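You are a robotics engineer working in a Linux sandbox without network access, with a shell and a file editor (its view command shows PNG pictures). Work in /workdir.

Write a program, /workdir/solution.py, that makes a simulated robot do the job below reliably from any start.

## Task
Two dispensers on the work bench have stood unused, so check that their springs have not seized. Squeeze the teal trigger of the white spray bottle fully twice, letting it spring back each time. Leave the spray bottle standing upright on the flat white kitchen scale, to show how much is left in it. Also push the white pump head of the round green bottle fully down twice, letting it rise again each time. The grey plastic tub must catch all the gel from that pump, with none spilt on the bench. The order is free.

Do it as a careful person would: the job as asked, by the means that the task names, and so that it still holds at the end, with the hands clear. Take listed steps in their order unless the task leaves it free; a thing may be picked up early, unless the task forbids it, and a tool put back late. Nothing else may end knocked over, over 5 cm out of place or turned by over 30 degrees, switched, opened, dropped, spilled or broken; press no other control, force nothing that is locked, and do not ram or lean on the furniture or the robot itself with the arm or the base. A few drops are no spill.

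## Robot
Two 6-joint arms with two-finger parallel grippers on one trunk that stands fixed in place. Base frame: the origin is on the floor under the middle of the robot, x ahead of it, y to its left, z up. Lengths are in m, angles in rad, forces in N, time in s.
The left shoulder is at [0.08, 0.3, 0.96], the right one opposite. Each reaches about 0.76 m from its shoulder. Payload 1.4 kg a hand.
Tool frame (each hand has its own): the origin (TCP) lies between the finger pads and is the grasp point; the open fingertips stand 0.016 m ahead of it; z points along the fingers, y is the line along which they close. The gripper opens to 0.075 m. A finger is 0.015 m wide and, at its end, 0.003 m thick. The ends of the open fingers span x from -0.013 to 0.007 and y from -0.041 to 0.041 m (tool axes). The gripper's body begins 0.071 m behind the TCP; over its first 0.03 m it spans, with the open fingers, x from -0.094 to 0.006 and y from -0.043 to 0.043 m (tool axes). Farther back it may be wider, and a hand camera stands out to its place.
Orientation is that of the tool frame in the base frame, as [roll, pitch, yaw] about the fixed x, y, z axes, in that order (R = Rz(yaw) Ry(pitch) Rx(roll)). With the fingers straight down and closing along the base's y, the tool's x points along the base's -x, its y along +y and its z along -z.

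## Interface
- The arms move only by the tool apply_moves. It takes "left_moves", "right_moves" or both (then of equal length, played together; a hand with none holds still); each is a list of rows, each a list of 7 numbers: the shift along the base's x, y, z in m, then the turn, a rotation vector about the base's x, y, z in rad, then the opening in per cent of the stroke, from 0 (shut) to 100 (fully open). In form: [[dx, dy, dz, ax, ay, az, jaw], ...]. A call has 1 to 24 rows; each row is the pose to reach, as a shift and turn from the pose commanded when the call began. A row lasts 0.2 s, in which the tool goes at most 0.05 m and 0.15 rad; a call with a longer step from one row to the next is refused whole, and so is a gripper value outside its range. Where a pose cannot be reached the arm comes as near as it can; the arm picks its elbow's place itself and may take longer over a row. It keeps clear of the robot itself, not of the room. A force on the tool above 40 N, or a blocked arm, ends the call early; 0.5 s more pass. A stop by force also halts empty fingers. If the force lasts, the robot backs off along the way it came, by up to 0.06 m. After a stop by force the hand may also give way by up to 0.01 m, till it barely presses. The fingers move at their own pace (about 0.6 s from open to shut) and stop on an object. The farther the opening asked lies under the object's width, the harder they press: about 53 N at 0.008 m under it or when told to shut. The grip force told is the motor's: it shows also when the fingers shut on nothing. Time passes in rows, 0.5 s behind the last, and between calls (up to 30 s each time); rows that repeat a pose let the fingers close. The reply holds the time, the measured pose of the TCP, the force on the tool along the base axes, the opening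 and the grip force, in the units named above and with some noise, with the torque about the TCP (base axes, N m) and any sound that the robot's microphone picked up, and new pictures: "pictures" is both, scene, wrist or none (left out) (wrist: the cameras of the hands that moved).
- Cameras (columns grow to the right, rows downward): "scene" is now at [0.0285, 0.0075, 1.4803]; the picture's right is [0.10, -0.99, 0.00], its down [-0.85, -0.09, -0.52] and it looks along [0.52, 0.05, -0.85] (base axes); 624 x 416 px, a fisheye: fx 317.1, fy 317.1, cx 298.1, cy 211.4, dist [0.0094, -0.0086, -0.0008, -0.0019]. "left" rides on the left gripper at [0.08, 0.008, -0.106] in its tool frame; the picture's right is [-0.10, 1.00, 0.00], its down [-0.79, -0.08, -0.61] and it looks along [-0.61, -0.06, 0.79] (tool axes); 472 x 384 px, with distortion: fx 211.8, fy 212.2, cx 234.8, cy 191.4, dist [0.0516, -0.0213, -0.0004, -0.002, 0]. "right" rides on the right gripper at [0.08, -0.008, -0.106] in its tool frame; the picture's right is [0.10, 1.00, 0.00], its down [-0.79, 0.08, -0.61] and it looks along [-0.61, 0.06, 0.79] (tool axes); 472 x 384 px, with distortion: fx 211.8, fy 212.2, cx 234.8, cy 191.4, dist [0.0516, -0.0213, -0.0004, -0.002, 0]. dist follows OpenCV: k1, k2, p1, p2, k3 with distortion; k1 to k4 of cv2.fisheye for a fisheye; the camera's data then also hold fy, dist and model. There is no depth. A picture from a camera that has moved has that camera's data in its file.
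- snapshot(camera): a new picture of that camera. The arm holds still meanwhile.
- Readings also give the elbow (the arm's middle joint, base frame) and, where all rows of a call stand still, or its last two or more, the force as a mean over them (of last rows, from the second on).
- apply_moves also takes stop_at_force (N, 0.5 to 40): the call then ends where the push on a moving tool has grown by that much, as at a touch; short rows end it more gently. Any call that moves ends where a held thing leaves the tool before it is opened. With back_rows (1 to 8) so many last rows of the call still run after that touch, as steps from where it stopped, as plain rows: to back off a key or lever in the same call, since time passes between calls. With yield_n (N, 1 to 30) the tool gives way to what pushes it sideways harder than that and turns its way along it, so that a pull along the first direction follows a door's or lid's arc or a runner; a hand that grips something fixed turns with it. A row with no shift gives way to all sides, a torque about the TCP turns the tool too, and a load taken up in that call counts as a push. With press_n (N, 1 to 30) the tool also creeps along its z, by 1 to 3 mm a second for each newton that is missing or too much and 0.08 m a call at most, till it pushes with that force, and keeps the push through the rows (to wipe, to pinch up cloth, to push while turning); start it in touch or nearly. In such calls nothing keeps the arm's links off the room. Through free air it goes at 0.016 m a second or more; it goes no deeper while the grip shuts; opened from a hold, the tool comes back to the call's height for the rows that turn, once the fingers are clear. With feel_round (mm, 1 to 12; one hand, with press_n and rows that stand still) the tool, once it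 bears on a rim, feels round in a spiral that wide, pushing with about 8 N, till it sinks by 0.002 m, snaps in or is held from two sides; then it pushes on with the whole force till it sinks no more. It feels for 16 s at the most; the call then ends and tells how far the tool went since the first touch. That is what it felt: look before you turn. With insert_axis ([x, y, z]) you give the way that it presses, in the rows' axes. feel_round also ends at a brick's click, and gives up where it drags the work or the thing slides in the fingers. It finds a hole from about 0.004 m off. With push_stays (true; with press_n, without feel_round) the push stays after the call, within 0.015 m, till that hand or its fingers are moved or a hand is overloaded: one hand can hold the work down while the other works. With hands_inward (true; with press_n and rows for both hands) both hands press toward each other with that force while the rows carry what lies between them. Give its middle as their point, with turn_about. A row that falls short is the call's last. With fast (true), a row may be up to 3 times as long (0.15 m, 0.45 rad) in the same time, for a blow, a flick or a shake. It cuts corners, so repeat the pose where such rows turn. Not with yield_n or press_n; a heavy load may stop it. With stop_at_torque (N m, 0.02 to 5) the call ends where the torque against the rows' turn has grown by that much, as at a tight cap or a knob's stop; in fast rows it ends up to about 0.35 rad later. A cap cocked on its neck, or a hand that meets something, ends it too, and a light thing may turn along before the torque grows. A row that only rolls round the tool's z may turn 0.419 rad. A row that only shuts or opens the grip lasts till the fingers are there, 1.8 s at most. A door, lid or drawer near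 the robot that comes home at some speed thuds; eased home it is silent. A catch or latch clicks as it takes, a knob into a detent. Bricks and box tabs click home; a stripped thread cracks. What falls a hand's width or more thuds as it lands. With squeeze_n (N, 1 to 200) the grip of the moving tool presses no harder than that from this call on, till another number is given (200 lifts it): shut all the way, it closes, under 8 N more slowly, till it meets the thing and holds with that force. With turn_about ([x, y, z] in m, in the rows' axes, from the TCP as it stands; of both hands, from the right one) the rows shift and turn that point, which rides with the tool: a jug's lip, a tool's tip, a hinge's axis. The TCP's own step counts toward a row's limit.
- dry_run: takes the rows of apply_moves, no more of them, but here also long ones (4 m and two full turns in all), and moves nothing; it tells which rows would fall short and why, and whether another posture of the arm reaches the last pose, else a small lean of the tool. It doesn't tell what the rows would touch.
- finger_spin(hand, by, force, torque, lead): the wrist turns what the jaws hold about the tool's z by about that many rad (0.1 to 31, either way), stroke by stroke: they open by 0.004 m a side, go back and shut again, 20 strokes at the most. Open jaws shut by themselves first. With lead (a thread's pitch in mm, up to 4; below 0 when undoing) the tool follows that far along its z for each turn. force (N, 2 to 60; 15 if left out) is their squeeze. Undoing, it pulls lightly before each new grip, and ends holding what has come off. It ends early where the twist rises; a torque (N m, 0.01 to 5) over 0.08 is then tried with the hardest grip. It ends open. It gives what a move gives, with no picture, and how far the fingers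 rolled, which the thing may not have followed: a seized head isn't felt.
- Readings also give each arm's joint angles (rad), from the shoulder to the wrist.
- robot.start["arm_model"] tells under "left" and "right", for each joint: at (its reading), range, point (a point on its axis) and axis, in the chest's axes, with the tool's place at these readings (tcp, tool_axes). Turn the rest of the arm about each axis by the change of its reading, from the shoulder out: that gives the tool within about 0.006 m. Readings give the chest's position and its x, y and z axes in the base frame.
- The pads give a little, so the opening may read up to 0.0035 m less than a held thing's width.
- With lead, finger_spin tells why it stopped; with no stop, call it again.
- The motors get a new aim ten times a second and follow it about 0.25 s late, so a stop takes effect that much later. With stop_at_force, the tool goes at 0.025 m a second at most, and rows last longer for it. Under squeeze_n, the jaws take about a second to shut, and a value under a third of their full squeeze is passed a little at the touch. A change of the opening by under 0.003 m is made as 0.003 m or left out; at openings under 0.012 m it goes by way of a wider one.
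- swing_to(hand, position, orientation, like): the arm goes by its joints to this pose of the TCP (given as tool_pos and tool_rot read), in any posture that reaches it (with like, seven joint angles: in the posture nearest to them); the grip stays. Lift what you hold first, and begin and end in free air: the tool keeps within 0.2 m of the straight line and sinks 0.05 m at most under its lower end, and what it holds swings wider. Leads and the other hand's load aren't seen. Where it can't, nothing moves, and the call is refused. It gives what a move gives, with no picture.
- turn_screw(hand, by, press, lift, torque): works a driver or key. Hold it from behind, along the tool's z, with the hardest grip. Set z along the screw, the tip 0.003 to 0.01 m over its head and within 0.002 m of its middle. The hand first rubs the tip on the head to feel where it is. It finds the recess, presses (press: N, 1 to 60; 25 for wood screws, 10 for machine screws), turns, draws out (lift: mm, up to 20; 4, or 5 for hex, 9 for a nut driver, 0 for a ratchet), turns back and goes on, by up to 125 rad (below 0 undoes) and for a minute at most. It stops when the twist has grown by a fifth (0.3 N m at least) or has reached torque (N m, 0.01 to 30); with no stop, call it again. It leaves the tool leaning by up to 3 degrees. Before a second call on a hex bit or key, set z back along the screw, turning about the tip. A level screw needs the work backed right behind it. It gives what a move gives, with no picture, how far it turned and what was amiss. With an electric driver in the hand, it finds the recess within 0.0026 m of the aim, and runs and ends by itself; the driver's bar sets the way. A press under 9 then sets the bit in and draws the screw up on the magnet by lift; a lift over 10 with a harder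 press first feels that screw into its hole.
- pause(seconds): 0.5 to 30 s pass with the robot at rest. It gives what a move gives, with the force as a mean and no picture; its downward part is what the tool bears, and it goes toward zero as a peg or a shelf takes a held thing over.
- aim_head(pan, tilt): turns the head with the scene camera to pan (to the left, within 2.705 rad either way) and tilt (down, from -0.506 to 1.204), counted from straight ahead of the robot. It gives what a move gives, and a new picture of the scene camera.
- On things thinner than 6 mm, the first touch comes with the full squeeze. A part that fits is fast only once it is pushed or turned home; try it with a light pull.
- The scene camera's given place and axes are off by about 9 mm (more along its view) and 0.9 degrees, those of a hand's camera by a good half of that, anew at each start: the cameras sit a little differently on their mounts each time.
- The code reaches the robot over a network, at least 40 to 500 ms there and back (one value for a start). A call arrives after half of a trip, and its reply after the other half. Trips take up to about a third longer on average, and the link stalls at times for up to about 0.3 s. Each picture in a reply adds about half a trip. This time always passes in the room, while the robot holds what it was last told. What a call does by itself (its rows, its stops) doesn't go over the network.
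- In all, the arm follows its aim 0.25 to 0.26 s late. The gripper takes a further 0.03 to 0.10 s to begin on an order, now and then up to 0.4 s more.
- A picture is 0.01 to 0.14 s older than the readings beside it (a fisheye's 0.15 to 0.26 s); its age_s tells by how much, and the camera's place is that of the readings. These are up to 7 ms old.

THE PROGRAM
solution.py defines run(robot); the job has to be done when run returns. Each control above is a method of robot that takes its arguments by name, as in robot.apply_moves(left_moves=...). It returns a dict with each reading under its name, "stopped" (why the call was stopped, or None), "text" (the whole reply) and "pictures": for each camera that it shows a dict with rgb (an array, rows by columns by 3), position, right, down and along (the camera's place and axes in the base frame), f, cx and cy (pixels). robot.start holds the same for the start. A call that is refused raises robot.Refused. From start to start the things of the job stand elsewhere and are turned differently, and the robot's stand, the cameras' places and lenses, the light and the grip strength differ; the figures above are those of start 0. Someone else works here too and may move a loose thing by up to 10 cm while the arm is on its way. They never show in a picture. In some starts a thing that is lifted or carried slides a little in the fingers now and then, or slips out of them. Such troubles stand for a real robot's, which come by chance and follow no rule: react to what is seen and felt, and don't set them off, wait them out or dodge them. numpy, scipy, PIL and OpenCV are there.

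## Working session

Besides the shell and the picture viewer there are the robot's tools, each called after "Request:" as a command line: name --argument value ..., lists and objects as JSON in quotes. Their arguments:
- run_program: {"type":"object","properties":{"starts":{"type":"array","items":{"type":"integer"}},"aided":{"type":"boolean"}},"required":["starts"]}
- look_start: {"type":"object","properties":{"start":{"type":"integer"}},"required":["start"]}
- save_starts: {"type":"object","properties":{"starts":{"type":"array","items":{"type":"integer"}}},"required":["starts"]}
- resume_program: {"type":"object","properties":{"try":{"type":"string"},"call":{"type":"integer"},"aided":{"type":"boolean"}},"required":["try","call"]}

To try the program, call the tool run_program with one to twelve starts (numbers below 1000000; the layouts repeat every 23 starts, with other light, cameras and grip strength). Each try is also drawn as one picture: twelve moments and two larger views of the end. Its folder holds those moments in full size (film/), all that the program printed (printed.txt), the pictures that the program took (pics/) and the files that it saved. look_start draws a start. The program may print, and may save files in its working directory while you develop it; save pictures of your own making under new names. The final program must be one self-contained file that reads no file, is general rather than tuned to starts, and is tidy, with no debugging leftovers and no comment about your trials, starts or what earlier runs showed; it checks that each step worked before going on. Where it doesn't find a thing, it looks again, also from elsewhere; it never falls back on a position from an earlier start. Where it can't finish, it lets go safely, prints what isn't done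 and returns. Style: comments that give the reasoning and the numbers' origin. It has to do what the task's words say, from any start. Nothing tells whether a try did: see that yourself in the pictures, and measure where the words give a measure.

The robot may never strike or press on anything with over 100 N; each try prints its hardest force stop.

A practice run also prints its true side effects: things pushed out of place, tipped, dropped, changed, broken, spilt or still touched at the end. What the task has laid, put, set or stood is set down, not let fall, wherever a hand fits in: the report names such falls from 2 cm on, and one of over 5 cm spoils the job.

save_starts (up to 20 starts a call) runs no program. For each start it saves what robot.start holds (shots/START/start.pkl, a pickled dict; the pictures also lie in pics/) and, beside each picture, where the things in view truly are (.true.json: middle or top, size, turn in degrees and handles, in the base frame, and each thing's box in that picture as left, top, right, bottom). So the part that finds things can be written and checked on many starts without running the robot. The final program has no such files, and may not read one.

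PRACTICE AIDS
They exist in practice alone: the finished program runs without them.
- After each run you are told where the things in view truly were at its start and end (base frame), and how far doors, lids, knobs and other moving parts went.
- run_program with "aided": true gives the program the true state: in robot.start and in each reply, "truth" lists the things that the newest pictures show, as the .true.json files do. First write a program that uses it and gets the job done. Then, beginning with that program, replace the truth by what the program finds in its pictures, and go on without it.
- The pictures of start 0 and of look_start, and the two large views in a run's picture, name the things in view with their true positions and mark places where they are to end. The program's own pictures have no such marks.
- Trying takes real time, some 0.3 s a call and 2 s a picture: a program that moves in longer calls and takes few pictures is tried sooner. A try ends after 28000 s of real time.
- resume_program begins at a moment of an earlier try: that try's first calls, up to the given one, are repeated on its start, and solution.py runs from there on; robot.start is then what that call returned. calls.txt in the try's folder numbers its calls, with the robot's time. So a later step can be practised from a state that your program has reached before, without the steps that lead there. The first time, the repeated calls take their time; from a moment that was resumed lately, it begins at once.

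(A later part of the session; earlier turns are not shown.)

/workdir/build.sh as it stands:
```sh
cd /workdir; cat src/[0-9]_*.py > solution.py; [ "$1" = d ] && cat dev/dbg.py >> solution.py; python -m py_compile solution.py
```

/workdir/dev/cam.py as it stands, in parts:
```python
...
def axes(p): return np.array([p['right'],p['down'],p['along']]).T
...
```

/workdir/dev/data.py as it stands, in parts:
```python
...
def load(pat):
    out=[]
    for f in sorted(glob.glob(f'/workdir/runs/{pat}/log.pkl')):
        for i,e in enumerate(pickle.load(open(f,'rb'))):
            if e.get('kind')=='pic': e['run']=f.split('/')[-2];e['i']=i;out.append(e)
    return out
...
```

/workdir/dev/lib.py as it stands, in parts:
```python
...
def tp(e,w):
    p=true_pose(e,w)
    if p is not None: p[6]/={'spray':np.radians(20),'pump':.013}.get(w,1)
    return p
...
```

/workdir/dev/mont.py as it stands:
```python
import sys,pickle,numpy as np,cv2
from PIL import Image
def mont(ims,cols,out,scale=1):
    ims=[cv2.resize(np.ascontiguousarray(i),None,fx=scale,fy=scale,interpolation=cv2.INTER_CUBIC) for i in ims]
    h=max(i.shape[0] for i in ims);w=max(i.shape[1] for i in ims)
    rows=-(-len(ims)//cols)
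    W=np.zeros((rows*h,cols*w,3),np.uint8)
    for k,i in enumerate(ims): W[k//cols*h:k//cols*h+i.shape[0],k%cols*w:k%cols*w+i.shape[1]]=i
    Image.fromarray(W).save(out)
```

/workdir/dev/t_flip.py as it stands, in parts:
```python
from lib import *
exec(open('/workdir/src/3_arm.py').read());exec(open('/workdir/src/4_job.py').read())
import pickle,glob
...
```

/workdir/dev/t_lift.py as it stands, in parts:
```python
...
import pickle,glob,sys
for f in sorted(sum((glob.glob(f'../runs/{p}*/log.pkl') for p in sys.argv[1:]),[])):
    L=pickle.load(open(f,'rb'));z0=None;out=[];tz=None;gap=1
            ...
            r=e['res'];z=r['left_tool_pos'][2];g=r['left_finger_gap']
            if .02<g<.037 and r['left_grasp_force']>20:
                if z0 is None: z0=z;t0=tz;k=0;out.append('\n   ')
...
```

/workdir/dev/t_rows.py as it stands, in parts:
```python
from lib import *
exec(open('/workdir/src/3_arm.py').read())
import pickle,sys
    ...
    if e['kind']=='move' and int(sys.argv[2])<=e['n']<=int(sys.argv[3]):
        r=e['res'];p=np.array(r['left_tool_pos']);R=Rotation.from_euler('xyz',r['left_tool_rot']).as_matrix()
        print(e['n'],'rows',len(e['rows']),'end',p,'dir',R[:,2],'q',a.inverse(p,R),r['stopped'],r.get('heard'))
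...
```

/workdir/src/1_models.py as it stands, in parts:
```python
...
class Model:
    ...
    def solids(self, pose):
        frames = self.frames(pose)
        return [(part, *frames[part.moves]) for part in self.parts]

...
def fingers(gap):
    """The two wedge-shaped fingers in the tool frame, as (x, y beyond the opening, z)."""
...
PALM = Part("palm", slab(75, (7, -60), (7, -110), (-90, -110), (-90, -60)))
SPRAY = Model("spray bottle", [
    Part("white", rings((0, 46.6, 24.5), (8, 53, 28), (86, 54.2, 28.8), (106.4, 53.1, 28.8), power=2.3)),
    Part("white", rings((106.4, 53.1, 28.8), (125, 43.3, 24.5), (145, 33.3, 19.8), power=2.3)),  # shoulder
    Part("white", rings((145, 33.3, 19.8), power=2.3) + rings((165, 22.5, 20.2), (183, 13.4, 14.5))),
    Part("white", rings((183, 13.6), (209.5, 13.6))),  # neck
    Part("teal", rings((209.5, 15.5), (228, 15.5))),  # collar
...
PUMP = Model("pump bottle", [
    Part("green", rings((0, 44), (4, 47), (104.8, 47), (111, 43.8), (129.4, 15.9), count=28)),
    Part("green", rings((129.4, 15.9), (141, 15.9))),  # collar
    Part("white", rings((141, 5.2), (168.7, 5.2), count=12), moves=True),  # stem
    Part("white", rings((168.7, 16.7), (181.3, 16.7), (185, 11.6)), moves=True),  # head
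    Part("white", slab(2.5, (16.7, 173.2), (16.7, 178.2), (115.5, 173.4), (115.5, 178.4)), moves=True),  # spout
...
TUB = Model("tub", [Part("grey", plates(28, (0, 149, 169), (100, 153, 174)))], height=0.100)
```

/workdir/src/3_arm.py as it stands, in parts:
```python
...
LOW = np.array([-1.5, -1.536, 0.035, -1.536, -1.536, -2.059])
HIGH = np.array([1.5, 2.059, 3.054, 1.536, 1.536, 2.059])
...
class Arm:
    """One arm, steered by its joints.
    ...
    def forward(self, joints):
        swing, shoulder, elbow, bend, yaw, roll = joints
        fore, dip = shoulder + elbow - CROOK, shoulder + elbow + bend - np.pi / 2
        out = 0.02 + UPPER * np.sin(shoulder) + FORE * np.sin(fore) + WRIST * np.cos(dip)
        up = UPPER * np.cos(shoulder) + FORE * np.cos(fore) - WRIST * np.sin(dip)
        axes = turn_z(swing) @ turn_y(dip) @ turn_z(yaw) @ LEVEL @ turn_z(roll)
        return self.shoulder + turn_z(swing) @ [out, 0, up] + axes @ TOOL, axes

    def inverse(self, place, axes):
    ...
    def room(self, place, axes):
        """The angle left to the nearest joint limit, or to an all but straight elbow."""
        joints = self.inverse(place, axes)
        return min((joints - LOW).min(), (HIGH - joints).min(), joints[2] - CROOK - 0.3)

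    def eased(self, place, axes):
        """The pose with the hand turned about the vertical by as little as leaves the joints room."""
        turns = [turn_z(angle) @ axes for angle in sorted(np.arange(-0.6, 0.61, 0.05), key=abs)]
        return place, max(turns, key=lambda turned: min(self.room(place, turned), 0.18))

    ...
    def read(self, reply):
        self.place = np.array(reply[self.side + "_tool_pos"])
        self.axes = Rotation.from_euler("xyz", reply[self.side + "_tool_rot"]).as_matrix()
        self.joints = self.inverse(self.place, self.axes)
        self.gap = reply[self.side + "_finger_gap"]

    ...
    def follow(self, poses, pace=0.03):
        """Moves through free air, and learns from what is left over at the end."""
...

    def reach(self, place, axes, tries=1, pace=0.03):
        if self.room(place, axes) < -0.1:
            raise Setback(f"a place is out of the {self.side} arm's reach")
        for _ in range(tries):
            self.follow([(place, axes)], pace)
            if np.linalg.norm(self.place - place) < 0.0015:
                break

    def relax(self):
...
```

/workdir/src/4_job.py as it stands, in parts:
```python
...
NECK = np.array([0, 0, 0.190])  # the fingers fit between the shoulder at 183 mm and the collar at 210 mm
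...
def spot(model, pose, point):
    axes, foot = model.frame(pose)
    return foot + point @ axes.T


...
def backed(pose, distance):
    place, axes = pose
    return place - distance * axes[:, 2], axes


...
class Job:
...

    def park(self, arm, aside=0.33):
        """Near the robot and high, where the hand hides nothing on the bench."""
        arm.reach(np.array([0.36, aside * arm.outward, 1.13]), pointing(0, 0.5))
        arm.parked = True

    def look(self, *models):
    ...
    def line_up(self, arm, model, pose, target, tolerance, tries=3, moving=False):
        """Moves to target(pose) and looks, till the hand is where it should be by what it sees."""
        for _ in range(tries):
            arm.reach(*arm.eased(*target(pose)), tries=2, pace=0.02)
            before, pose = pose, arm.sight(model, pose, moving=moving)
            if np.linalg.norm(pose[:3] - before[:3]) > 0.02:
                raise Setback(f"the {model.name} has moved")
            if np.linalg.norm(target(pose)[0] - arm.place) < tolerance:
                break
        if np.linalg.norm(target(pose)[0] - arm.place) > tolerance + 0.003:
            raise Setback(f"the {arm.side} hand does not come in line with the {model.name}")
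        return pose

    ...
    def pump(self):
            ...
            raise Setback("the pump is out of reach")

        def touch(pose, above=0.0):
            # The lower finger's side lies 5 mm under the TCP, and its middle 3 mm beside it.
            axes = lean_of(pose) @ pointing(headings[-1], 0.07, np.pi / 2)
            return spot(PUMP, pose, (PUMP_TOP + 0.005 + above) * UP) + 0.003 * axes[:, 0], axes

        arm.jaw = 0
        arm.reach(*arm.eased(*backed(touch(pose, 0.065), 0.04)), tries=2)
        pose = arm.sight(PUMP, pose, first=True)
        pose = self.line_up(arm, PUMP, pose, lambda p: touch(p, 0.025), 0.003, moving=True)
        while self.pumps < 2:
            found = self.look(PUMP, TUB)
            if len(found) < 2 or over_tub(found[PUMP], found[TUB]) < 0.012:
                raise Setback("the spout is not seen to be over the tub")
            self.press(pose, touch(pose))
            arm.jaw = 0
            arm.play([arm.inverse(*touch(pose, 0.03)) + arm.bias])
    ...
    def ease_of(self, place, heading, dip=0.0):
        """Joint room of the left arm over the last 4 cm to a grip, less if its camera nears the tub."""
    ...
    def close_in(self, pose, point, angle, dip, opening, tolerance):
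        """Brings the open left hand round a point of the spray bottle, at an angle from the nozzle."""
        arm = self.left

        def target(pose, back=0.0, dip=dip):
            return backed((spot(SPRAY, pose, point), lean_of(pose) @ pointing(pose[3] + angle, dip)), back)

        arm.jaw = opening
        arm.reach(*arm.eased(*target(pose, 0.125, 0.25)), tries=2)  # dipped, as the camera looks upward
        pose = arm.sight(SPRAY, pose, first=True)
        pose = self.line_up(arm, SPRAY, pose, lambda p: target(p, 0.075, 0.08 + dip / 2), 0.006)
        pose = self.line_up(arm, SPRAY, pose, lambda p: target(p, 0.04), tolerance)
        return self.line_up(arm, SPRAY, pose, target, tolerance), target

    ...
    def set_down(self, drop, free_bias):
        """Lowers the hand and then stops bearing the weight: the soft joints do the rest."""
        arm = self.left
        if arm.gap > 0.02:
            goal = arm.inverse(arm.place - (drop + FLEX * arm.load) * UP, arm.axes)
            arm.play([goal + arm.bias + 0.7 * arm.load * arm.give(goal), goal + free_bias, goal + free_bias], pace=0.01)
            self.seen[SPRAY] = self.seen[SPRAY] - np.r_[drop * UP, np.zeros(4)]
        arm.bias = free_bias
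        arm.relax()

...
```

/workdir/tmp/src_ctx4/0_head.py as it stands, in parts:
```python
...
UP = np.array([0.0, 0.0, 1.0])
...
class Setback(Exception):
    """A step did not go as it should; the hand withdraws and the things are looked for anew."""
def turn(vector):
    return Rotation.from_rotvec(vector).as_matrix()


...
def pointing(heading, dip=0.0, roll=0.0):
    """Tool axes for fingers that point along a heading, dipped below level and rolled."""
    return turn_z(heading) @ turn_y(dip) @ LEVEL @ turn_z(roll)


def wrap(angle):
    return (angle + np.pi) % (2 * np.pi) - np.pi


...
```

```bash
cd /workdir/dev && cat > t_clear.py <<'E'
from lib import *
import pickle,sys,glob
# least distance of hand points to the true solids in every long move
def hand(gap):
    P=[p.corners for p in fingers(gap).parts+[PALM]]
    pts=[np.linspace(a,b,4) for c in P for a in c for b in c]
    return np.unique(np.vstack(pts+[np.array([.08,0,-.106])+.02*np.vstack([np.eye(3),-np.eye(3)])]).round(3),axis=0)
def dist(model,pose,pts):
    return min((((pts-o)@A)@p.planes[:,:3].T+p.planes[:,3]).max(1).min() for p,A,o in model.solids(pose))
for f in sorted(sum((glob.glob(f'../runs/{p}*/log.pkl') for p in sys.argv[1:]),[])):
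    L=pickle.load(open(f,'rb'));T={};prev=None;out=[]
    for e in L:
        if e['kind']=='pic':
            for w in('spray','pump','tub'):
                if w not in T and tp(e,w) is not None: T[w]=tp(e,w)
    for e in L:
        if e['kind']=='pic':
            for w in('spray','pump','tub'):
                if tp(e,w) is not None: T[w]=tp(e,w)
            continue
        r=e['res'];rows=np.array(e['rows'])
        if prev is not None and (len(rows)>=9 or np.linalg.norm(rows[-1,:3])>.1) and r['left_grasp_force']<20:
            s=max(('left','right'),key=lambda s:np.linalg.norm(np.subtract(r[s+'_tool_pos'],prev[s+'_tool_pos'])))
            p0=np.array(prev[s+'_tool_pos']);R0=Rotation.from_euler('xyz',prev[s+'_tool_rot']).as_matrix();H=hand(r[s+'_finger_gap'])
            W=[H@(turn(w[3:6])@R0).T+p0+w[:3] for w in rows]
            for w,m in(('spray',SPRAY),('pump',PUMP),('tub',TUB)):
                if w in T:
                    d=[dist(m,T[w],x) for x in W];k=int(np.argmin(d))
                    if d[k]<.04: out.append('%d%s:%s %.0f@%d/%d'%(e['n'],s[0],w,1000*d[k],k+1,len(d)))
        prev=r
    print(f.split('/')[-2],' | '.join(out))
E
python t_clear.py 024 025
```

```text
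024_start30 4r:tub 19@1/4 | 18r:pump -25@6/8 | 18r:tub -50@6/8 | 24r:pump 15@1/6 | 24r:tub 26@1/6 | 29r:pump -27@6/8 | 29r:tub -50@5/8 | 35r:pump 11@1/7 | 35r:tub 23@1/7 | 44l:spray 37@8/10 | 77l:spray 12@5/20 | 109l:spray 5@6/19
024_start31 4r:tub 18@1/4 | 18r:pump -26@6/8 | 18r:tub -50@6/8 | 28r:pump 17@1/6 | 28r:tub 34@1/6 | 35r:pump -26@6/8 | 35r:tub -50@6/8 | 43r:pump 10@1/7 | 43r:tub 27@1/7 | 90l:spray 29@3/13 | 116l:spray 3@7/18
024_start32 18r:pump -22@6/8 | 18r:tub -50@6/8 | 24r:pump 19@1/7 | 24r:tub 29@1/7 | 28r:pump -18@6/8 | 28r:tub -50@6/8 | 32r:pump 24@1/6 | 32r:tub 34@1/6 | 78l:spray 37@4/13 | 114l:spray 30@4/16
024_start33 25r:pump 5@1/7 | 25r:tub 20@1/7 | 35r:pump 4@1/7 | 35r:tub 20@1/7 | 87l:spray 19@9/9 | 110l:spray 33@7/20
024_start34 17r:pump -29@6/8 | 17r:tub -50@6/8 | 23r:pump 14@1/7 | 23r:tub 23@1/7 | 31r:pump -32@6/8 | 31r:tub -49@5/8 | 37r:pump 14@1/7 | 37r:tub 23@1/7 | 116l:spray 30@8/19
024_start35 4r:tub 18@1/4 | 22r:pump 14@1/7 | 22r:tub 25@1/7 | 35r:pump 17@1/7 | 35r:tub 28@1/7 | 87l:spray 20@2/12 | 92l:spray 38@12/12 | 123l:spray -9@9/18
025_start46 4r:tub 18@1/4 | 29r:pump 32@1/6 | 36r:pump -12@6/8 | 36r:tub -50@6/8 | 48r:pump 25@1/7 | 48r:tub 36@1/7 | 132l:spray 19@9/21
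025_start47 22r:pump -5@4/8 | 22r:tub -28@6/8 | 28r:pump 34@1/7 | 32r:pump -6@6/8 | 32r:tub -31@6/8 | 40r:pump 37@1/7 | 86l:spray 37@2/13 | 116l:spray 27@6/17
025_start48 4r:pump 36@1/4 | 4r:tub -48@1/4 | 6r:tub 34@1/10 | 26r:pump 17@1/6 | 26r:tub 31@1/6 | 39r:pump 10@1/7 | 39r:tub 23@1/7 | 84l:spray 8@8/16 | 87l:spray 33@9/15 | 125l:spray -9@11/20 | 162l:spray 30@8/18
025_start49 4r:tub 18@1/4 | 21r:pump 13@1/7 | 21r:tub 26@1/7 | 26r:pump -18@6/8 | 26r:tub -49@6/8 | 32r:pump 13@1/7 | 32r:tub 26@1/7 | 72l:spray 27@3/12 | 105l:spray 10@7/17
025_start50 15r:pump -25@6/8 | 15r:tub -50@5/8 | 23r:pump 14@1/7 | 23r:tub 29@1/7 | 33r:pump -32@6/8 | 33r:tub -50@6/8 | 41r:pump 15@1/7 | 41r:tub 30@1/7 | 104l:spray 37@11/11 | 137l:spray 34@3/13 | 168l:spray 16@7/17
025_start51 4r:tub 18@1/4 | 24r:pump 13@1/6 | 24r:tub 25@1/6 | 38r:pump 9@1/7 | 38r:tub 21@1/7 | 49l:spray 34@14/14 | 84l:spray 36@4/14 | 128l:spray -10@8/20
025_start52 4r:tub 18@1/4 | 20r:pump -29@6/8 | 20r:tub -49@6/8 | 26r:pump 4@1/7 | 26r:tub 21@1/7 | 31r:pump -30@6/8 | 31r:tub -50@6/8 | 37r:pump 3@1/7 | 37r:tub 20@1/7 | 93l:spray 40@6/18 | 104l:spray 20@10/10 | 133l:spray 30@8/21
025_start53 4r:tub 18@1/4 | 21r:pump 15@1/6 | 21r:tub 27@1/6 | 29r:pump -26@6/8 | 29r:tub -50@6/8 | 35r:pump 11@1/7 | 35r:tub 23@1/7 | 78l:spray 29@3/14 | 112l:spray 7@6/18
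```

```bash
cd /workdir && python - <<'E'
s=open('src/4_job.py').read()
s=s.replace('''    def park(self, arm, aside=0.33):
        """Near the robot and high, where the hand hides nothing on the bench."""
        arm.reach(np.array([0.36, aside * arm.outward, 1.13]), pointing(0, 0.5))
        arm.parked = True
''','''    def travel(self, arm, place, axes):
        """A long move with all joints turning evenly, but drawn back where that would sweep the spray bottle."""
        def near(place, axes):  # the nozzle stands out by 57 mm, the open fingers by 44 mm
            hand = np.linspace(place, place - 0.15 * axes[:, 2], 6)
            return SPRAY in self.seen and np.linalg.norm((hand - self.seen[SPRAY][:3])[:, :2], axis=1).min() < 0.14

        way = []
        for joints in np.linspace(arm.joints, arm.inverse(place, axes), 10)[1:-1]:
            drawn = [backed(arm.forward(joints), distance) for distance in np.arange(0, 0.2, 0.005)]
            way.append(next((pose for pose in drawn if not near(*pose)), drawn[-1]))
        arm.reach(place, axes, way=way)

    def park(self, arm, aside=0.33):
        """Near the robot and high, where the hand hides nothing on the bench."""
        self.travel(arm, np.array([0.36, aside * arm.outward, 1.13]), pointing(0, 0.5))
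        arm.parked = True
''')
s=s.replace('''        arm.reach(*arm.eased(*backed(touch(pose, 0.065), 0.04)), tries=2)
''','''        self.travel(arm, *arm.eased(*backed(touch(pose, 0.065), 0.04)))
''')
s=s.replace('''        arm.reach(*arm.eased(*target(pose, 0.125, 0.25)), tries=2)  # dipped''','''        self.travel(arm, *arm.eased(*target(pose, 0.125, 0.25)))  # dipped''')
s=s.replace("        if arm.gap > 0.02:\n","        if arm.gap > 0.012:  # not if it has slipped out\n")
open('src/4_job.py','w').write(s)
s=open('src/3_arm.py').read()
s=s.replace('''    def reach(self, place, axes, tries=1, pace=0.03):
        if self.room(place, axes) < -0.1:
            raise Setback(f"a place is out of the {self.side} arm's reach")
        for _ in range(tries):
            self.follow([(place, axes)], pace)
            if np.linalg.norm(self.place - place) < 0.0015:
                break
''','''    def reach(self, place, axes, pace=0.03, way=()):
        """Goes to a pose, by way of others, and once more corrects what friction has left."""
        if self.room(place, axes) < -0.1:
            raise Setback(f"a place is out of the {self.side} arm's reach")
        self.follow([*way, (place, axes)], pace)
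        if np.linalg.norm(self.place - place) > 0.0015:
            self.follow([(place, axes)], pace)
''')
open('src/3_arm.py','w').write(s)
s=open('src/4_job.py').read()
s=s.replace(", tries=2, pace",", pace")
open('src/4_job.py','w').write(s)
E
grep -n "tries" src/*.py; sh build.sh d
cd dev; cat > t_travel.py <<'E'
from lib import *
exec(open('/workdir/src/3_arm.py').read());exec(open('/workdir/src/4_job.py').read())
src=open('t_clear.py').read();exec(src[src.index('def hand'):src.index('for f in')])
a=Arm.__new__(Arm);a.outward=1;a.side='left';a.shoulder=np.array([.06,.3,.96])
j=Job.__new__(Job);j.left=a;H=hand(.075);rng=np.random.default_rng(1);res=[]
def reach(place,axes,way=()):
    global path
    Q=np.clip([a.joints]+[a.inverse(*p) for p in [*way,(place,axes)]],LOW+.01,HIGH-.01)
    path=np.vstack([np.linspace(u,v,4)[1:] for u,v in zip(Q,Q[1:])])
a.reach=reach
park=np.array([.36,.33,1.13]),pointing(0,.5)
for k in range(250):
    on=k%2;x,y=(rng.uniform(.47,.62),rng.uniform(.19,.33)) if on else (rng.uniform(.42,.70),rng.uniform(-.02,.2))
    b=np.array([x,y,1.075+.018*on,rng.uniform(0,7),0,0,0]);j.seen={SPRAY:b+np.r_[rng.normal(size=3)*.008,0,0,0,0]}
    for ang in np.arange(4)*np.pi/2:
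        h=b[3]+ang;n=spot(SPRAY,b,NECK)
        if j.ease_of(n,h)<0.0: continue
        for name,s,g in(('in',park,a.eased(*backed((n,pointing(h,.25)),.125))),('out',a.eased(*backed((n+.013*UP,pointing(h,-.15)),.09)),park)):
            a.joints=np.clip(a.inverse(*s),LOW,HIGH);j.travel(a,*g)
            d=[dist(SPRAY,b,H@R.T+p) for p,R in map(a.forward,path)];low=min((H@R.T+p)[:,2].min() for p,R in map(a.forward,path))
            step=np.abs(np.diff(path,axis=0)).max()*3
            res.append((round(min(d),3),name,int(np.argmin(d)),round(x,2),round(y,2),round(np.degrees(wrap(h))),round(low,3),round(step,2)))
res.sort();print(len(res));[print(*r) for r in res[:10]];print('lowest',min(r[6] for r in res),'largest step',sorted(r[7] for r in res)[-5:])
E
python t_travel.py
```

```text
src/4_job.py:144:    def line_up(self, arm, model, pose, target, tolerance, tries=3, moving=False):
src/4_job.py:146:        for _ in range(tries):
708
0.016 out 11 0.43 -0.0 -3 0.938 0.48
0.02 out 7 0.64 0.03 28 0.945 0.46
0.021 out 10 0.47 0.16 -45 0.938 0.28
0.022 out 0 0.43 -0.0 -93 0.941 0.28
0.023 out 0 0.43 0.03 -93 0.94 0.31
0.025 out 0 0.43 0.0 -96 0.941 0.32
0.025 out 0 0.47 0.22 -64 0.956 0.37
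0.026 out 0 0.51 0.11 -79 0.941 0.31
0.027 out 0 0.6 0.25 -70 0.962 0.27
0.027 out 8 0.7 0.08 29 0.947 0.33
lowest 0.935 largest step [np.float64(0.59), np.float64(0.59), np.float64(0.6), np.float64(0.61), np.float64(0.61)]
```

```bash
cd /workdir && python - <<'E'
s=open('src/4_job.py').read()
s=s.replace("tolerance, tries=3, moving=False","tolerance, moving=False").replace("for _ in range(tries):","for _ in range(3):")
open('src/4_job.py','w').write(s)
E
sh build.sh d; grep -A2 -B3 MISSING runs/025_start47/trace.txt | cut -c1-160; cd dev; cat > t_moved.py <<'E'
from lib import *
import pickle,sys,glob
for f in sorted(sum((glob.glob(f'../runs/{p}*/log.pkl') for p in sys.argv[1:]),[])):
    first={};out=[]
    for e in pickle.load(open(f,'rb')):
        if e.get('kind')=='move' and e['res']['left_grasp_force']>20 and e['res']['left_finger_gap']>.02: first['spray bottle']=None
        if e.get('kind')!='pic' or not e['truth']: continue
        for t in e['truth']['things'] if isinstance(e['truth'],dict) else e['truth']:
            n=t['name'];c=np.array(t['centre'])
            if 'trigger' in n or n=='stain gel pump' or n in first and first[n] is None: continue
            if n in first and np.linalg.norm(c-first[n])>.006: out.append((e.get('n'),n,((c-first[n])*1000).round()))
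            first[n]=c
    if out: print(f.split('/')[-2],out)
E
python t_moved.py 01 02
```

```text
 62  97.9    carried [0. 0. 0.] load 0.0 lag [-0.008  0.003 -0.016  0.026 -0.028 -0.028] q [-0.23  0.44  1.77 -0.64 -1.18 -0.03] z 1.056 gap 32.1
 63  97.9 scene [ 0.93  0.   -0.37] 
            spray true [0.522 0.036 1.075] yaw -81 tilt 1 | off [ 4  9  5 15  4  5] trav 0.00/-0.00 
            scale MISSING
 63  97.9    ranged h 0 true [0.522 0.036 1.075] yaw -81 tilt 1 | off [ 3  9  6 15  4  5] trav 0.00/-0.00 on pan [ -81. -222.  -18.] 0.0
 66 103.4    carried [0.    0.    0.035] load 8.5 lag [ 0.    -0.065 -0.033 -0.112 -0.009 -0.01 ] q [-0.23  0.41  1.68 -0.52 -1.2  -0.02] z 1.091 gap 32.1Traceback (most recent call last):
  File "/workdir/dev/t_moved.py", line 6, in <module>
    if e.get('kind')=='move' and e['res']['left_grasp_force']>20 and e['res']['left_finger_gap']>.02: first['spray bottle']=None
                                 ~^^^^^^^
KeyError: 'res'
```

Request:
run_program --starts '[51,54,55,56,57,58,69,70]' --aided true

```text
start 51: the program ran to its end; ended at 170 s after 143 calls; force stops 0; side effects: none; picture: runs/026_start51/film.png
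truly, at the start (base frame, m): spray bottle trigger middle [0.451, -0.029, 1.085], turned to -0.0 degrees (shut 0.0, open 20.0); spray bottle middle [0.448, 0.008, 0.995], turned 95.0 degrees; kitchen scale pan top [0.548, 0.21, 0.878], turned -90.0 degrees; stain gel pump middle [0.592, -0.2, 1.038], slid to -0.0 (shut 0.0, open 0.013); kitchen scale tare button middle [0.444, 0.155, 0.879], slid to -0.0 (shut 0.0, open 0.002); kitchen scale middle [0.53, 0.21, 0.869], turned -90.0 degrees; drip tub middle [0.57, -0.25, 0.91], turned 90.0 degrees; stain gel pump bottle middle [0.57, -0.2, 0.934], turned 90.0 degrees; sponge middle [0.7, 0.27, 0.876]; face cloth middle [0.53, 0.629, 0.863], its own corners [[0.621, 0.522, 0.863], [0.638, 0.718, 0.863], [0.442, 0.733, 0.863], [0.422, 0.54, 0.864]], 100% lying open; soap end middle [0.73, 0.08, 0.867], turned 60.0 degrees; dosing cup middle [0.82, 0.35, 0.898], turned -90.0 degrees; enamel bowl middle [0.82, 0.18, 0.888], turned 90.0 degrees; stirring paddle middle [0.72, 0.6, 0.865], turned 110.0 degrees; docket pad middle [0.72, -0.47, 0.864], turned -90.0 degrees
truly, at the end (base frame, m): spray bottle trigger middle [0.559, 0.172, 1.103], turned to -0.0 degrees (shut 0.0, open 20.0); spray bottle middle [0.541, 0.203, 1.013], turned 120.0 degrees; stain gel pump middle [0.592, -0.2, 1.038], slid to -0.0 (shut 0.0, open 0.013); kitchen scale middle [0.53, 0.21, 0.869], turned -90.0 degrees; stain gel pump bottle middle [0.57, -0.2, 0.934], turned 90.0 degrees; drip tub middle [0.57, -0.25, 0.91], turned 90.0 degrees; sponge middle [0.7, 0.27, 0.876]; face cloth middle [0.53, 0.629, 0.863], its own corners [[0.621, 0.522, 0.863], [0.638, 0.718, 0.863], [0.442, 0.733, 0.863], [0.422, 0.54, 0.864]], 100% lying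 open
truly, parts that move: spray bottle trigger turns from 0 (shut) to 20 (open) degrees: -0 at the start, -0 to 20 on the way, -0 at the end; stain gel pump slides from 0 (shut) to 13 (open) mm: -0 at the start, -0 to 13 on the way, -0 at the end; kitchen scale tare button slides from 0 (shut) to 2 (open) mm: -0 at the start, -0 to -0 on the way, -0 at the end; bobble remover switch turns from 0 (shut) to 50 (open) degrees: -0 at the start, -0 to -0 on the way, -0 at the end
done

start 54: the program ran to its end; ended at 180 s after 129 calls; force stops 1, the hardest at 40 N; side effects: none; picture: runs/026_start54/film.png
truly, at the start (base frame, m): spray bottle trigger middle [0.657, 0.065, 1.085], turned to -0.0 degrees (shut 0.0, open 20.0); spray bottle middle [0.634, 0.093, 0.995], turned 130.0 degrees; kitchen scale pan top [0.548, 0.26, 0.878], turned -90.0 degrees; stain gel pump middle [0.592, -0.15, 1.038], slid to -0.0 (shut 0.0, open 0.013); kitchen scale tare button middle [0.444, 0.205, 0.879], slid to -0.0 (shut 0.0, open 0.002); kitchen scale middle [0.53, 0.26, 0.869], turned -90.0 degrees; drip tub middle [0.57, -0.2, 0.91], turned 90.0 degrees; sponge middle [0.7, 0.32, 0.876]; stain gel pump bottle middle [0.57, -0.15, 0.934], turned 90.0 degrees; face cloth middle [0.53, 0.679, 0.863], its own corners [[0.621, 0.572, 0.863], [0.638, 0.768, 0.863], [0.442, 0.783, 0.863], [0.422, 0.59, 0.864]], 100% lying open; enamel bowl middle [0.82, 0.23, 0.888], turned 90.0 degrees; docket pad middle [0.72, -0.42, 0.864], turned -90.0 degrees; dosing cup middle [0.82, 0.4, 0.898], turned -90.0 degrees
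truly, at the end (base frame, m): spray bottle trigger middle [0.548, 0.225, 1.103], turned to -0.0 degrees (shut 0.0, open 20.0); spray bottle middle [0.533, 0.259, 1.013], turned 114.0 degrees; stain gel pump middle [0.592, -0.15, 1.038], slid to -0.0 (shut 0.0, open 0.013); kitchen scale middle [0.53, 0.26, 0.869], turned -90.0 degrees; stain gel pump bottle middle [0.57, -0.15, 0.934], turned 90.0 degrees; drip tub middle [0.57, -0.2, 0.91], turned 90.0 degrees; sponge middle [0.7, 0.32, 0.876]
truly, parts that move: spray bottle trigger turns from 0 (shut) to 20 (open) degrees: -0 at the start, -0 to 20 on the way, -0 at the end; stain gel pump slides from 0 (shut) to 13 (open) mm: -0 at the start, -0 to 13 on the way, -0 at the end; kitchen scale tare button slides from 0 (shut) to 2 (open) mm: -0 at the start, -0 to -0 on the way, -0 at the end; bobble remover switch turns from 0 (shut) to 50 (open) degrees: -0 at the start, -0 to -0 on the way, -0 at the end; soap mill pusher lid turns from 0 (shut) to 100 (open) degrees: -0 at the start, -0 to -0 on the way, -0 at the end
setback: the right arm was stopped: stopped in row 2 (right hand): the force on the tool passed its limit at 40 N (the readings are from after the stop); the commanded pose is now the measured one
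done

start 55: the program ran to its end; ended at 146 s after 126 calls; force stops 0; side effects: none; picture: runs/026_start55/film.png
truly, at the start (base frame, m): spray bottle trigger middle [0.649, 0.017, 1.085], turned to -0.0 degrees (shut 0.0, open 20.0); spray bottle middle [0.622, 0.042, 0.995], turned 137.0 degrees; kitchen scale pan top [0.598, 0.21, 0.878], turned -90.0 degrees; stain gel pump middle [0.642, -0.2, 1.038], slid to -0.0 (shut 0.0, open 0.013); kitchen scale tare button middle [0.494, 0.155, 0.879], slid to -0.0 (shut 0.0, open 0.002); kitchen scale middle [0.58, 0.21, 0.869], turned -90.0 degrees; drip tub middle [0.62, -0.25, 0.91], turned 90.0 degrees; stain gel pump bottle middle [0.62, -0.2, 0.934], turned 90.0 degrees; sponge middle [0.75, 0.27, 0.876]; face cloth middle [0.58, 0.629, 0.863], its own corners [[0.671, 0.522, 0.863], [0.688, 0.718, 0.863], [0.492, 0.733, 0.863], [0.472, 0.54, 0.864]], 100% lying open
truly, at the end (base frame, m): spray bottle trigger middle [0.598, 0.175, 1.103], turned to -0.0 degrees (shut 0.0, open 20.0); spray bottle middle [0.585, 0.21, 1.013], turned 111.0 degrees; stain gel pump middle [0.642, -0.2, 1.038], slid to -0.0 (shut 0.0, open 0.013); stain gel pump bottle middle [0.62, -0.2, 0.934], turned 90.0 degrees; drip tub middle [0.62, -0.25, 0.91], turned 90.0 degrees; kitchen scale middle [0.58, 0.21, 0.869], turned -90.0 degrees
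truly, parts that move: spray bottle trigger turns from 0 (shut) to 20 (open) degrees: -0 at the start, -0 to 20 on the way, -0 at the end; stain gel pump slides from 0 (shut) to 13 (open) mm: -0 at the start, -0 to 13 on the way, -0 at the end; kitchen scale tare button slides from 0 (shut) to 2 (open) mm: -0 at the start, -0 to -0 on the way, -0 at the end; bobble remover switch turns from 0 (shut) to 50 (open) degrees: -0 at the start, -0 to -0 on the way, -0 at the end
done

start 56: the program ran to its end; ended at 157 s after 123 calls; force stops 0; side effects: none; picture: runs/026_start56/film.png
truly, at the start (base frame, m): spray bottle trigger middle [0.416, 0.002, 1.085], turned to -0.0 degrees (shut 0.0, open 20.0); spray bottle middle [0.445, 0.024, 0.995], turned 38.0 degrees; kitchen scale pan top [0.498, 0.21, 0.878], turned -90.0 degrees; stain gel pump middle [0.542, -0.2, 1.038], slid to -0.0 (shut 0.0, open 0.013); kitchen scale tare button middle [0.394, 0.155, 0.879], slid to -0.0 (shut 0.0, open 0.002); kitchen scale middle [0.48, 0.21, 0.869], turned -90.0 degrees; sponge middle [0.65, 0.27, 0.876]; drip tub middle [0.52, -0.25, 0.91], turned 90.0 degrees; stain gel pump bottle middle [0.52, -0.2, 0.934], turned 90.0 degrees; face cloth middle [0.48, 0.629, 0.863], its own corners [[0.571, 0.522, 0.863], [0.588, 0.718, 0.863], [0.392, 0.733, 0.863], [0.372, 0.54, 0.864]], 100% lying open
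truly, at the end (base frame, m): spray bottle trigger middle [0.457, 0.191, 1.103], turned to -0.0 degrees (shut 0.0, open 20.0); spray bottle middle [0.49, 0.207, 1.013], turned 25.0 degrees; stain gel pump middle [0.542, -0.2, 1.038], slid to -0.0 (shut 0.0, open 0.013); stain gel pump bottle middle [0.52, -0.2, 0.934], turned 90.0 degrees; kitchen scale middle [0.48, 0.21, 0.869], turned -90.0 degrees; drip tub middle [0.52, -0.25, 0.91], turned 90.0 degrees; sponge middle [0.65, 0.27, 0.876]; face cloth middle [0.48, 0.629, 0.863], its own corners [[0.571, 0.522, 0.863], [0.588, 0.718, 0.863], [0.392, 0.733, 0.863], [0.372, 0.54, 0.864]], 100% lying open; docket pad middle [0.67, -0.47, 0.864], turned -90.0 degrees
truly, parts that move: spray bottle trigger turns from 0 (shut) to 20 (open) degrees: -0 at the start, -0 to 20 on the way, -0 at the end; stain gel pump slides from 0 (shut) to 13 (open) mm: -0 at the start, -0 to 13 on the way, -0 at the end; kitchen scale tare button slides from 0 (shut) to 2 (open) mm: -0 at the start, -0 to -0 on the way, -0 at the end; bobble remover switch turns from 0 (shut) to 50 (open) degrees: -0 at the start, -0 to -0 on the way, -0 at the end
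done

start 57: the program ran to its end; ended at 229 s after 169 calls; force stops 0; side effects: none; picture: runs/026_start57/film.png
truly, at the start (base frame, m): spray bottle trigger middle [0.485, 0.066, 1.085], turned to -0.0 degrees (shut 0.0, open 20.0); spray bottle middle [0.483, 0.103, 0.995], turned 92.0 degrees; kitchen scale pan top [0.598, 0.26, 0.878], turned -90.0 degrees; stain gel pump middle [0.642, -0.15, 1.038], slid to -0.0 (shut 0.0, open 0.013); kitchen scale middle [0.58, 0.26, 0.869], turned -90.0 degrees; drip tub middle [0.62, -0.2, 0.91], turned 90.0 degrees; stain gel pump bottle middle [0.62, -0.15, 0.934], turned 90.0 degrees; sponge middle [0.75, 0.32, 0.876]; face cloth middle [0.58, 0.679, 0.863], its own corners [[0.671, 0.572, 0.863], [0.688, 0.768, 0.863], [0.492, 0.783, 0.863], [0.472, 0.59, 0.864]], 100% lying open
truly, at the end (base frame, m): spray bottle trigger middle [0.551, 0.236, 1.103], turned to -0.0 degrees (shut 0.0, open 20.0); spray bottle middle [0.582, 0.256, 1.013], turned 33.0 degrees; stain gel pump middle [0.642, -0.15, 1.038], slid to -0.0 (shut 0.0, open 0.013); kitchen scale middle [0.58, 0.26, 0.869], turned -90.0 degrees; stain gel pump bottle middle [0.62, -0.15, 0.934], turned 90.0 degrees; drip tub middle [0.62, -0.2, 0.91], turned 90.0 degrees
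truly, parts that move: spray bottle trigger turns from 0 (shut) to 20 (open) degrees: -0 at the start, -0 to 20 on the way, -0 at the end; stain gel pump slides from 0 (shut) to 13 (open) mm: -0 at the start, -0 to 13 on the way, -0 at the end; kitchen scale tare button slides from 0 (shut) to 2 (open) mm: -0 at the start, -0 to -0 on the way, -0 at the end; bobble remover switch turns from 0 (shut) to 50 (open) degrees: -0 at the start, -0 to -0 on the way, -0 at the end
setback: the spout is not seen to be over the tub
setback: the right arm was stopped: stopped in row 3 (right hand): the arm was blocked (hand on something outside); the commanded pose is now the measured one
setback: the spout is not seen to be over the tub
setback: the right arm was stopped: stopped in row 4 (right hand): the arm was blocked (hand on something outside); the commanded pose is now the measured one
done

start 58: the program ran to its end; ended at 160 s after 136 calls; force stops 0; side effects: none; picture: runs/026_start58/film.png
truly, at the start (base frame, m): spray bottle trigger middle [0.447, 0.091, 1.085], turned to -0.0 degrees (shut 0.0, open 20.0); spray bottle middle [0.474, 0.067, 0.995], turned -42.0 degrees; kitchen scale pan top [0.548, 0.26, 0.878], turned -90.0 degrees; stain gel pump middle [0.592, -0.15, 1.038], slid to -0.0 (shut 0.0, open 0.013); kitchen scale middle [0.53, 0.26, 0.869], turned -90.0 degrees; drip tub middle [0.57, -0.2, 0.91], turned 90.0 degrees; stain gel pump bottle middle [0.57, -0.15, 0.934], turned 90.0 degrees; sponge middle [0.7, 0.32, 0.876]; face cloth middle [0.53, 0.679, 0.863], its own corners [[0.621, 0.572, 0.863], [0.638, 0.768, 0.863], [0.442, 0.783, 0.863], [0.422, 0.59, 0.864]], 100% lying open; docket pad middle [0.72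, -0.42, 0.864], turned -90.0 degrees; enamel bowl middle [0.82, 0.23, 0.888], turned 90.0 degrees; dosing cup middle [0.82, 0.4, 0.898], turned -90.0 degrees
truly, at the end (base frame, m): spray bottle trigger middle [0.518, 0.291, 1.103], turned to -0.0 degrees (shut 0.0, open 20.0); spray bottle middle [0.542, 0.263, 1.013], turned -50.0 degrees; kitchen scale pan top [0.548, 0.26, 0.878], turned -90.0 degrees; stain gel pump middle [0.592, -0.15, 1.038], slid to -0.0 (shut 0.0, open 0.013); kitchen scale middle [0.53, 0.26, 0.869], turned -90.0 degrees; stain gel pump bottle middle [0.57, -0.15, 0.934], turned 90.0 degrees; drip tub middle [0.57, -0.2, 0.91], turned 90.0 degrees; sponge middle [0.7, 0.32, 0.876]; docket pad middle [0.72, -0.42, 0.864], turned -90.0 degrees
truly, parts that move: spray bottle trigger turns from 0 (shut) to 20 (open) degrees: -0 at the start, -0 to 20 on the way, -0 at the end; stain gel pump slides from 0 (shut) to 13 (open) mm: -0 at the start, -0 to 13 on the way, -0 at the end; kitchen scale tare button slides from 0 (shut) to 2 (open) mm: -0 at the start, -0 to -0 on the way, -0 at the end; bobble remover switch turns from 0 (shut) to 50 (open) degrees: -0 at the start, -0 to -0 on the way, -0 at the end
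done

start 69: the program ran to its end; ended at 167 s after 144 calls; force stops 0; side effects: none; picture: runs/026_start69/film.png
truly, at the start (base frame, m): spray bottle trigger middle [0.504, 0.043, 1.085], turned to -0.0 degrees (shut 0.0, open 20.0); spray bottle middle [0.532, 0.066, 0.995], turned 39.0 degrees; kitchen scale pan top [0.548, 0.26, 0.878], turned -90.0 degrees; stain gel pump middle [0.592, -0.15, 1.038], slid to -0.0 (shut 0.0, open 0.013); kitchen scale tare button middle [0.444, 0.205, 0.879], slid to -0.0 (shut 0.0, open 0.002); kitchen scale middle [0.53, 0.26, 0.869], turned -90.0 degrees; drip tub middle [0.57, -0.2, 0.91], turned 90.0 degrees; sponge middle [0.7, 0.32, 0.876]; stain gel pump bottle middle [0.57, -0.15, 0.934], turned 90.0 degrees; soap end middle [0.73, 0.13, 0.867], turned 60.0 degrees; face cloth middle [0.53, 0.679, 0.863], its own corners [[0.621, 0.572, 0.863], [0.638, 0.768, 0.863], [0.442, 0.783, 0.863], [0.422, 0.59, 0.864]], 100% lying open; enamel bowl middle [0.82, 0.23, 0.888], turned 90.0 degrees; docket pad middle [0.72, -0.42, 0.864], turned -90.0 degrees; dosing cup middle [0.82, 0.4, 0.898], turned -90.0 degrees; soap end middle [0.76, 0.06, 0.863], turned 110.0 degrees
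truly, at the end (base frame, m): spray bottle trigger middle [0.507, 0.239, 1.103], turned to -0.0 degrees (shut 0.0, open 20.0); spray bottle middle [0.538, 0.257, 1.013], turned 30.0 degrees; stain gel pump middle [0.592, -0.15, 1.038], slid to -0.0 (shut 0.0, open 0.013); kitchen scale middle [0.53, 0.26, 0.869], turned -90.0 degrees; stain gel pump bottle middle [0.57, -0.15, 0.934], turned 90.0 degrees; drip tub middle [0.57, -0.2, 0.91], turned 90.0 degrees; sponge middle [0.7, 0.32, 0.876]
truly, parts that move: spray bottle trigger turns from 0 (shut) to 20 (open) degrees: -0 at the start, -0 to 20 on the way, -0 at the end; stain gel pump slides from 0 (shut) to 13 (open) mm: -0 at the start, -0 to 13 on the way, -0 at the end; kitchen scale tare button slides from 0 (shut) to 2 (open) mm: -0 at the start, -0 to -0 on the way, -0 at the end; bobble remover switch turns from 0 (shut) to 50 (open) degrees: -0 at the start, -0 to -0 on the way, -0 at the end
done

start 70: the program ran to its end; ended at 224 s after 156 calls; force stops 0; side effects: none; picture: runs/026_start70/film.png
truly, at the start (base frame, m): spray bottle middle [0.511, 0.033, 0.995], turned 171.0 degrees; kitchen scale pan top [0.598, 0.26, 0.878], turned -90.0 degrees; stain gel pump middle [0.642, -0.15, 1.038], slid to -0.0 (shut 0.0, open 0.013); kitchen scale middle [0.58, 0.26, 0.869], turned -90.0 degrees; drip tub middle [0.62, -0.2, 0.91], turned 90.0 degrees; stain gel pump bottle middle [0.62, -0.15, 0.934], turned 90.0 degrees; sponge middle [0.75, 0.32, 0.876]; face cloth middle [0.58, 0.679, 0.863], its own corners [[0.671, 0.572, 0.863], [0.688, 0.768, 0.863], [0.492, 0.783, 0.863], [0.472, 0.59, 0.864]], 100% lying open; soap end middle [0.78, 0.13,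 0.867], turned 60.0 degrees
truly, at the end (base frame, m): spray bottle trigger middle [0.603, 0.227, 1.103], turned to -0.0 degrees (shut 0.0, open 20.0); spray bottle middle [0.592, 0.262, 1.013], turned 107.0 degrees; kitchen scale pan top [0.598, 0.26, 0.878], turned -90.0 degrees; stain gel pump middle [0.641, -0.15, 1.038], slid to -0.0 (shut 0.0, open 0.013); kitchen scale middle [0.58, 0.26, 0.869], turned -90.0 degrees; drip tub middle [0.62, -0.2, 0.91], turned 90.0 degrees; stain gel pump bottle middle [0.62, -0.15, 0.934], turned 90.0 degrees
truly, parts that move: stain gel pump slides from 0 (shut) to 13 (open) mm: -0 at the start, -0 to 13 on the way, -0 at the end; spray bottle trigger turns from 0 (shut) to 20 (open) degrees: -0 at the start, -0 to 20 on the way, -0 at the end; kitchen scale tare button slides from 0 (shut) to 2 (open) mm: -0 at the start, -0 to -0 on the way, -0 at the end; bobble remover switch turns from 0 (shut) to 50 (open) degrees: -0 at the start, -0 to -0 on the way, -0 at the end
setback: the spray bottle slides in the fingers
done
```

```bash
cd /workdir && python sum.py 026 | grep -v "^ *$" | cut -c1-300; cd dev; python t_moved.py 02; python t_clear.py 026 | sed -e 's/[0-9]*r:[a-z]* [-0-9]*@[0-9/]*//g' -e 's/| *//g'
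```

```text
026_start51 calls 143 low {'pump': 0.87, 'spray': 0.61} | done
  pump 0.96/1.00@142 0.96/1.00@151 | 0.97/1.00@134 0.94/1.00@150 |
   [-121 -202 0 ] in(0,-84) gap29.8 
   !! scale MISSING
 L9.1 s4.1 L8.3 s-3.2 L8.6 s-0.3 L8.6 s-1.5 L8.4 s-1.7 L8.5 s-2.3 DOWN[ 4 3 15 ] [-5 -1 0 ] in(90,34) gap52.2 click gap52.2 click [-4 -2 0 ]
026_start54 calls 129 low {'pump': 0.88, 'spray': 0.69} | done
  pump 0.80/0.83@134 0.92/0.97@154 0.98/1.00@154 | 0.81/0.85@133 0.90/0.96@151 0.93/1.00@156 0.98/1.00@155
   !! 48 65.5 forget right
   !! 48 65.5 SETBACK in pump the right arm was stopped: stopped in row 2 (right hand): the force on the tool passed its limit at 40 N (the readings are from after the stop); the commanded pose is now the measured one []
   !! 50 67.6 forget right
   !! 51 72.0 forget right
 in(0,-49) gap30.1 L9.8 s3.9 L9.0 s-0.6 L9.1 s0.6 L9.2 s-0.4 L9.1 s-0.1 DOWN[-4 -1 16 ] [-11 -3 -0 ] in(90,34) gap52.2 click gap52.5 click [-13 3 -0 ]
026_start55 calls 126 low {'pump': 0.81, 'spray': 0.62} | done
  pump 0.81/0.87@135 0.96/1.00@151 0.95/1.00@152 | 0.83/0.85@131 0.96/1.00@155 0.95/1.00@154 |
   [ -8 -166 0 ] in(0,-44) gap30.2 L8.0 s3.9 L8.0 s-1.3 L8.0 s-1.5 L8.1 s-2.2 L8.2 s-1.2 DOWN[ 2 2 15 ] [-13 -1 0 ] in(90,25) gap52.5 click gap52.5 click [-18 1 0 ]
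026_start56 calls 123 low {'pump': 0.85, 'spray': 0.52} | done
  pump 0.93/1.00@128 1.00/1.00@152 | 0.93/1.00@130 0.99/1.00@152 |
   [ -73 -183 0 ] in(90,-52) gap30.8 L8.9 s2.9 L8.7 s-1.6 L8.6 s0.9 L8.7 s-0.7 L8.9 s-0.9 DOWN[-0 2 14 ] [-6 -2 -0 ] in(90,-60) gap52.1 click gap52.6 click [-7 -3 -0 ]
026_start57 calls 169 low {'pump': 0.86, 'spray': 0.49} | done
  pump 0.87/0.90@143 0.93/0.98@154 0.95/1.00@155 | 0.96/1.00@133
   !! 21 28.1 SETBACK in pump the spout is not seen to be over the tub [0.76 0.94]
   !! 44 59.4 forget right
   !! 44 59.4 SETBACK in pump the right arm was stopped: stopped in row 3 (right hand): the arm was blocked (hand on something outside); the commanded pose is now the measured one []
   !! 47 66.0 forget right
   !! 51 74.0 forget right
   !! 60 79.7 SETBACK in pump the spout is not seen to be over the tub [0.77 0.93]
   !! 84 110.5 forget right
   !! 84 110.5 SETBACK in pump the right arm was stopped: stopped in row 4 (right hand): the arm was blocked (hand on something outside); the commanded pose is now the measured one []
   !! 86 112.4 forget right
   !! 87 116.6 forget right
 in(90,5) gap30.4 
   !! scale MISSING
 L8.8 s2.1 L7.9 s-1.9 L7.8 s-0.2 L7.7 s-1.0 L7.9 s-0.9 DOWN[ 1 1 16 ] [-3 0 -0 ] in(90,-53) gap51.5 click gap51.8 click [-16 -3 0 ]
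026_start58 calls 136 low {'pump': 0.89, 'spray': 0.63} | done
  pump 0.97/1.00@132 0.95/1.00@152 | 0.96/1.00@132 0.95/1.00@156 |
   [ -91 -198 0 ] in(180,-44) gap31.2 L9.2 s1.0 L8.8 s-2.2 L9.1 s0.3 L8.2 s-0.8 L8.4 s-0.4 L8.4 s0.4 DOWN[ 0 1 17 ] [-2 1 -0 ] in(-90,37) gap51.7 click gap52.1 click [-5 1 -0 ]
026_start69 calls 144 low {'pump': 0.84, 'spray': 0.53} | done
  pump 0.78/0.82@137 0.88/0.92@155 0.89/0.95@157 0.89/0.96@155 0.97/0.99@164 1.00/1.00@169 | 0.76/0.78@128 0.85/0.91@150 0.89/0.95@152 0.89/0.96@154 0.93/1.00@159 1.00/1.00@165 |
   [ -33 -193 -0 ] in(90,-51) gap30.2 L8.8 s2.8 L8.6 s-0.2 L8.4 s0.8 L9.0 s-0.1 L8.8 s0.0 DOWN[ 1 -1 17 ] [-6 -3 0 ] in(90,-55) gap51.3 click gap51.7 click [-9 -2 0 ]
026_start70 calls 156 low {'pump': 0.85, 'spray': 0.56} | done
  pump 0.98/1.00@130 0.98/1.00@151 | 0.97/1.00@127 0.96/1.00@152 |
   [-109 -230 -0 ] in(0,-8) gap31.1 
   !! scale MISSING
 L1.0 s71.1 DOWN[ -81 -223 -22 ] 
   !! 71 107.4 SETBACK in weigh the spray bottle slides in the fingers []
 in(4,-79) gap30.1 
   !! scale MISSING
 L9.6 s3.3 L9.1 s-1.9 L9.1 s1.2 L8.0 s-1.6 L8.2 s1.1 L8.1 s0.2 DOWN[-1 -1 17 ] [-1 -1 0 ] in(90,29) gap52.2 click gap52.5 click [-4 7 -0 ]
026_start51  54l:spray 32@13/13
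026_start54  
026_start55  123l:spray 38@13/21
026_start56  95l:spray 19@9/9
026_start57  
026_start58  88l:spray 35@1/21
026_start69  
026_start70  80l:spray 37@10/11Traceback (most recent call last):
  File "/workdir/dev/t_moved.py", line 9, in <module>
    n=t['name'];c=np.array(t['centre'])
                           ~^^^^^^^^^^
KeyError: 'centre'
```

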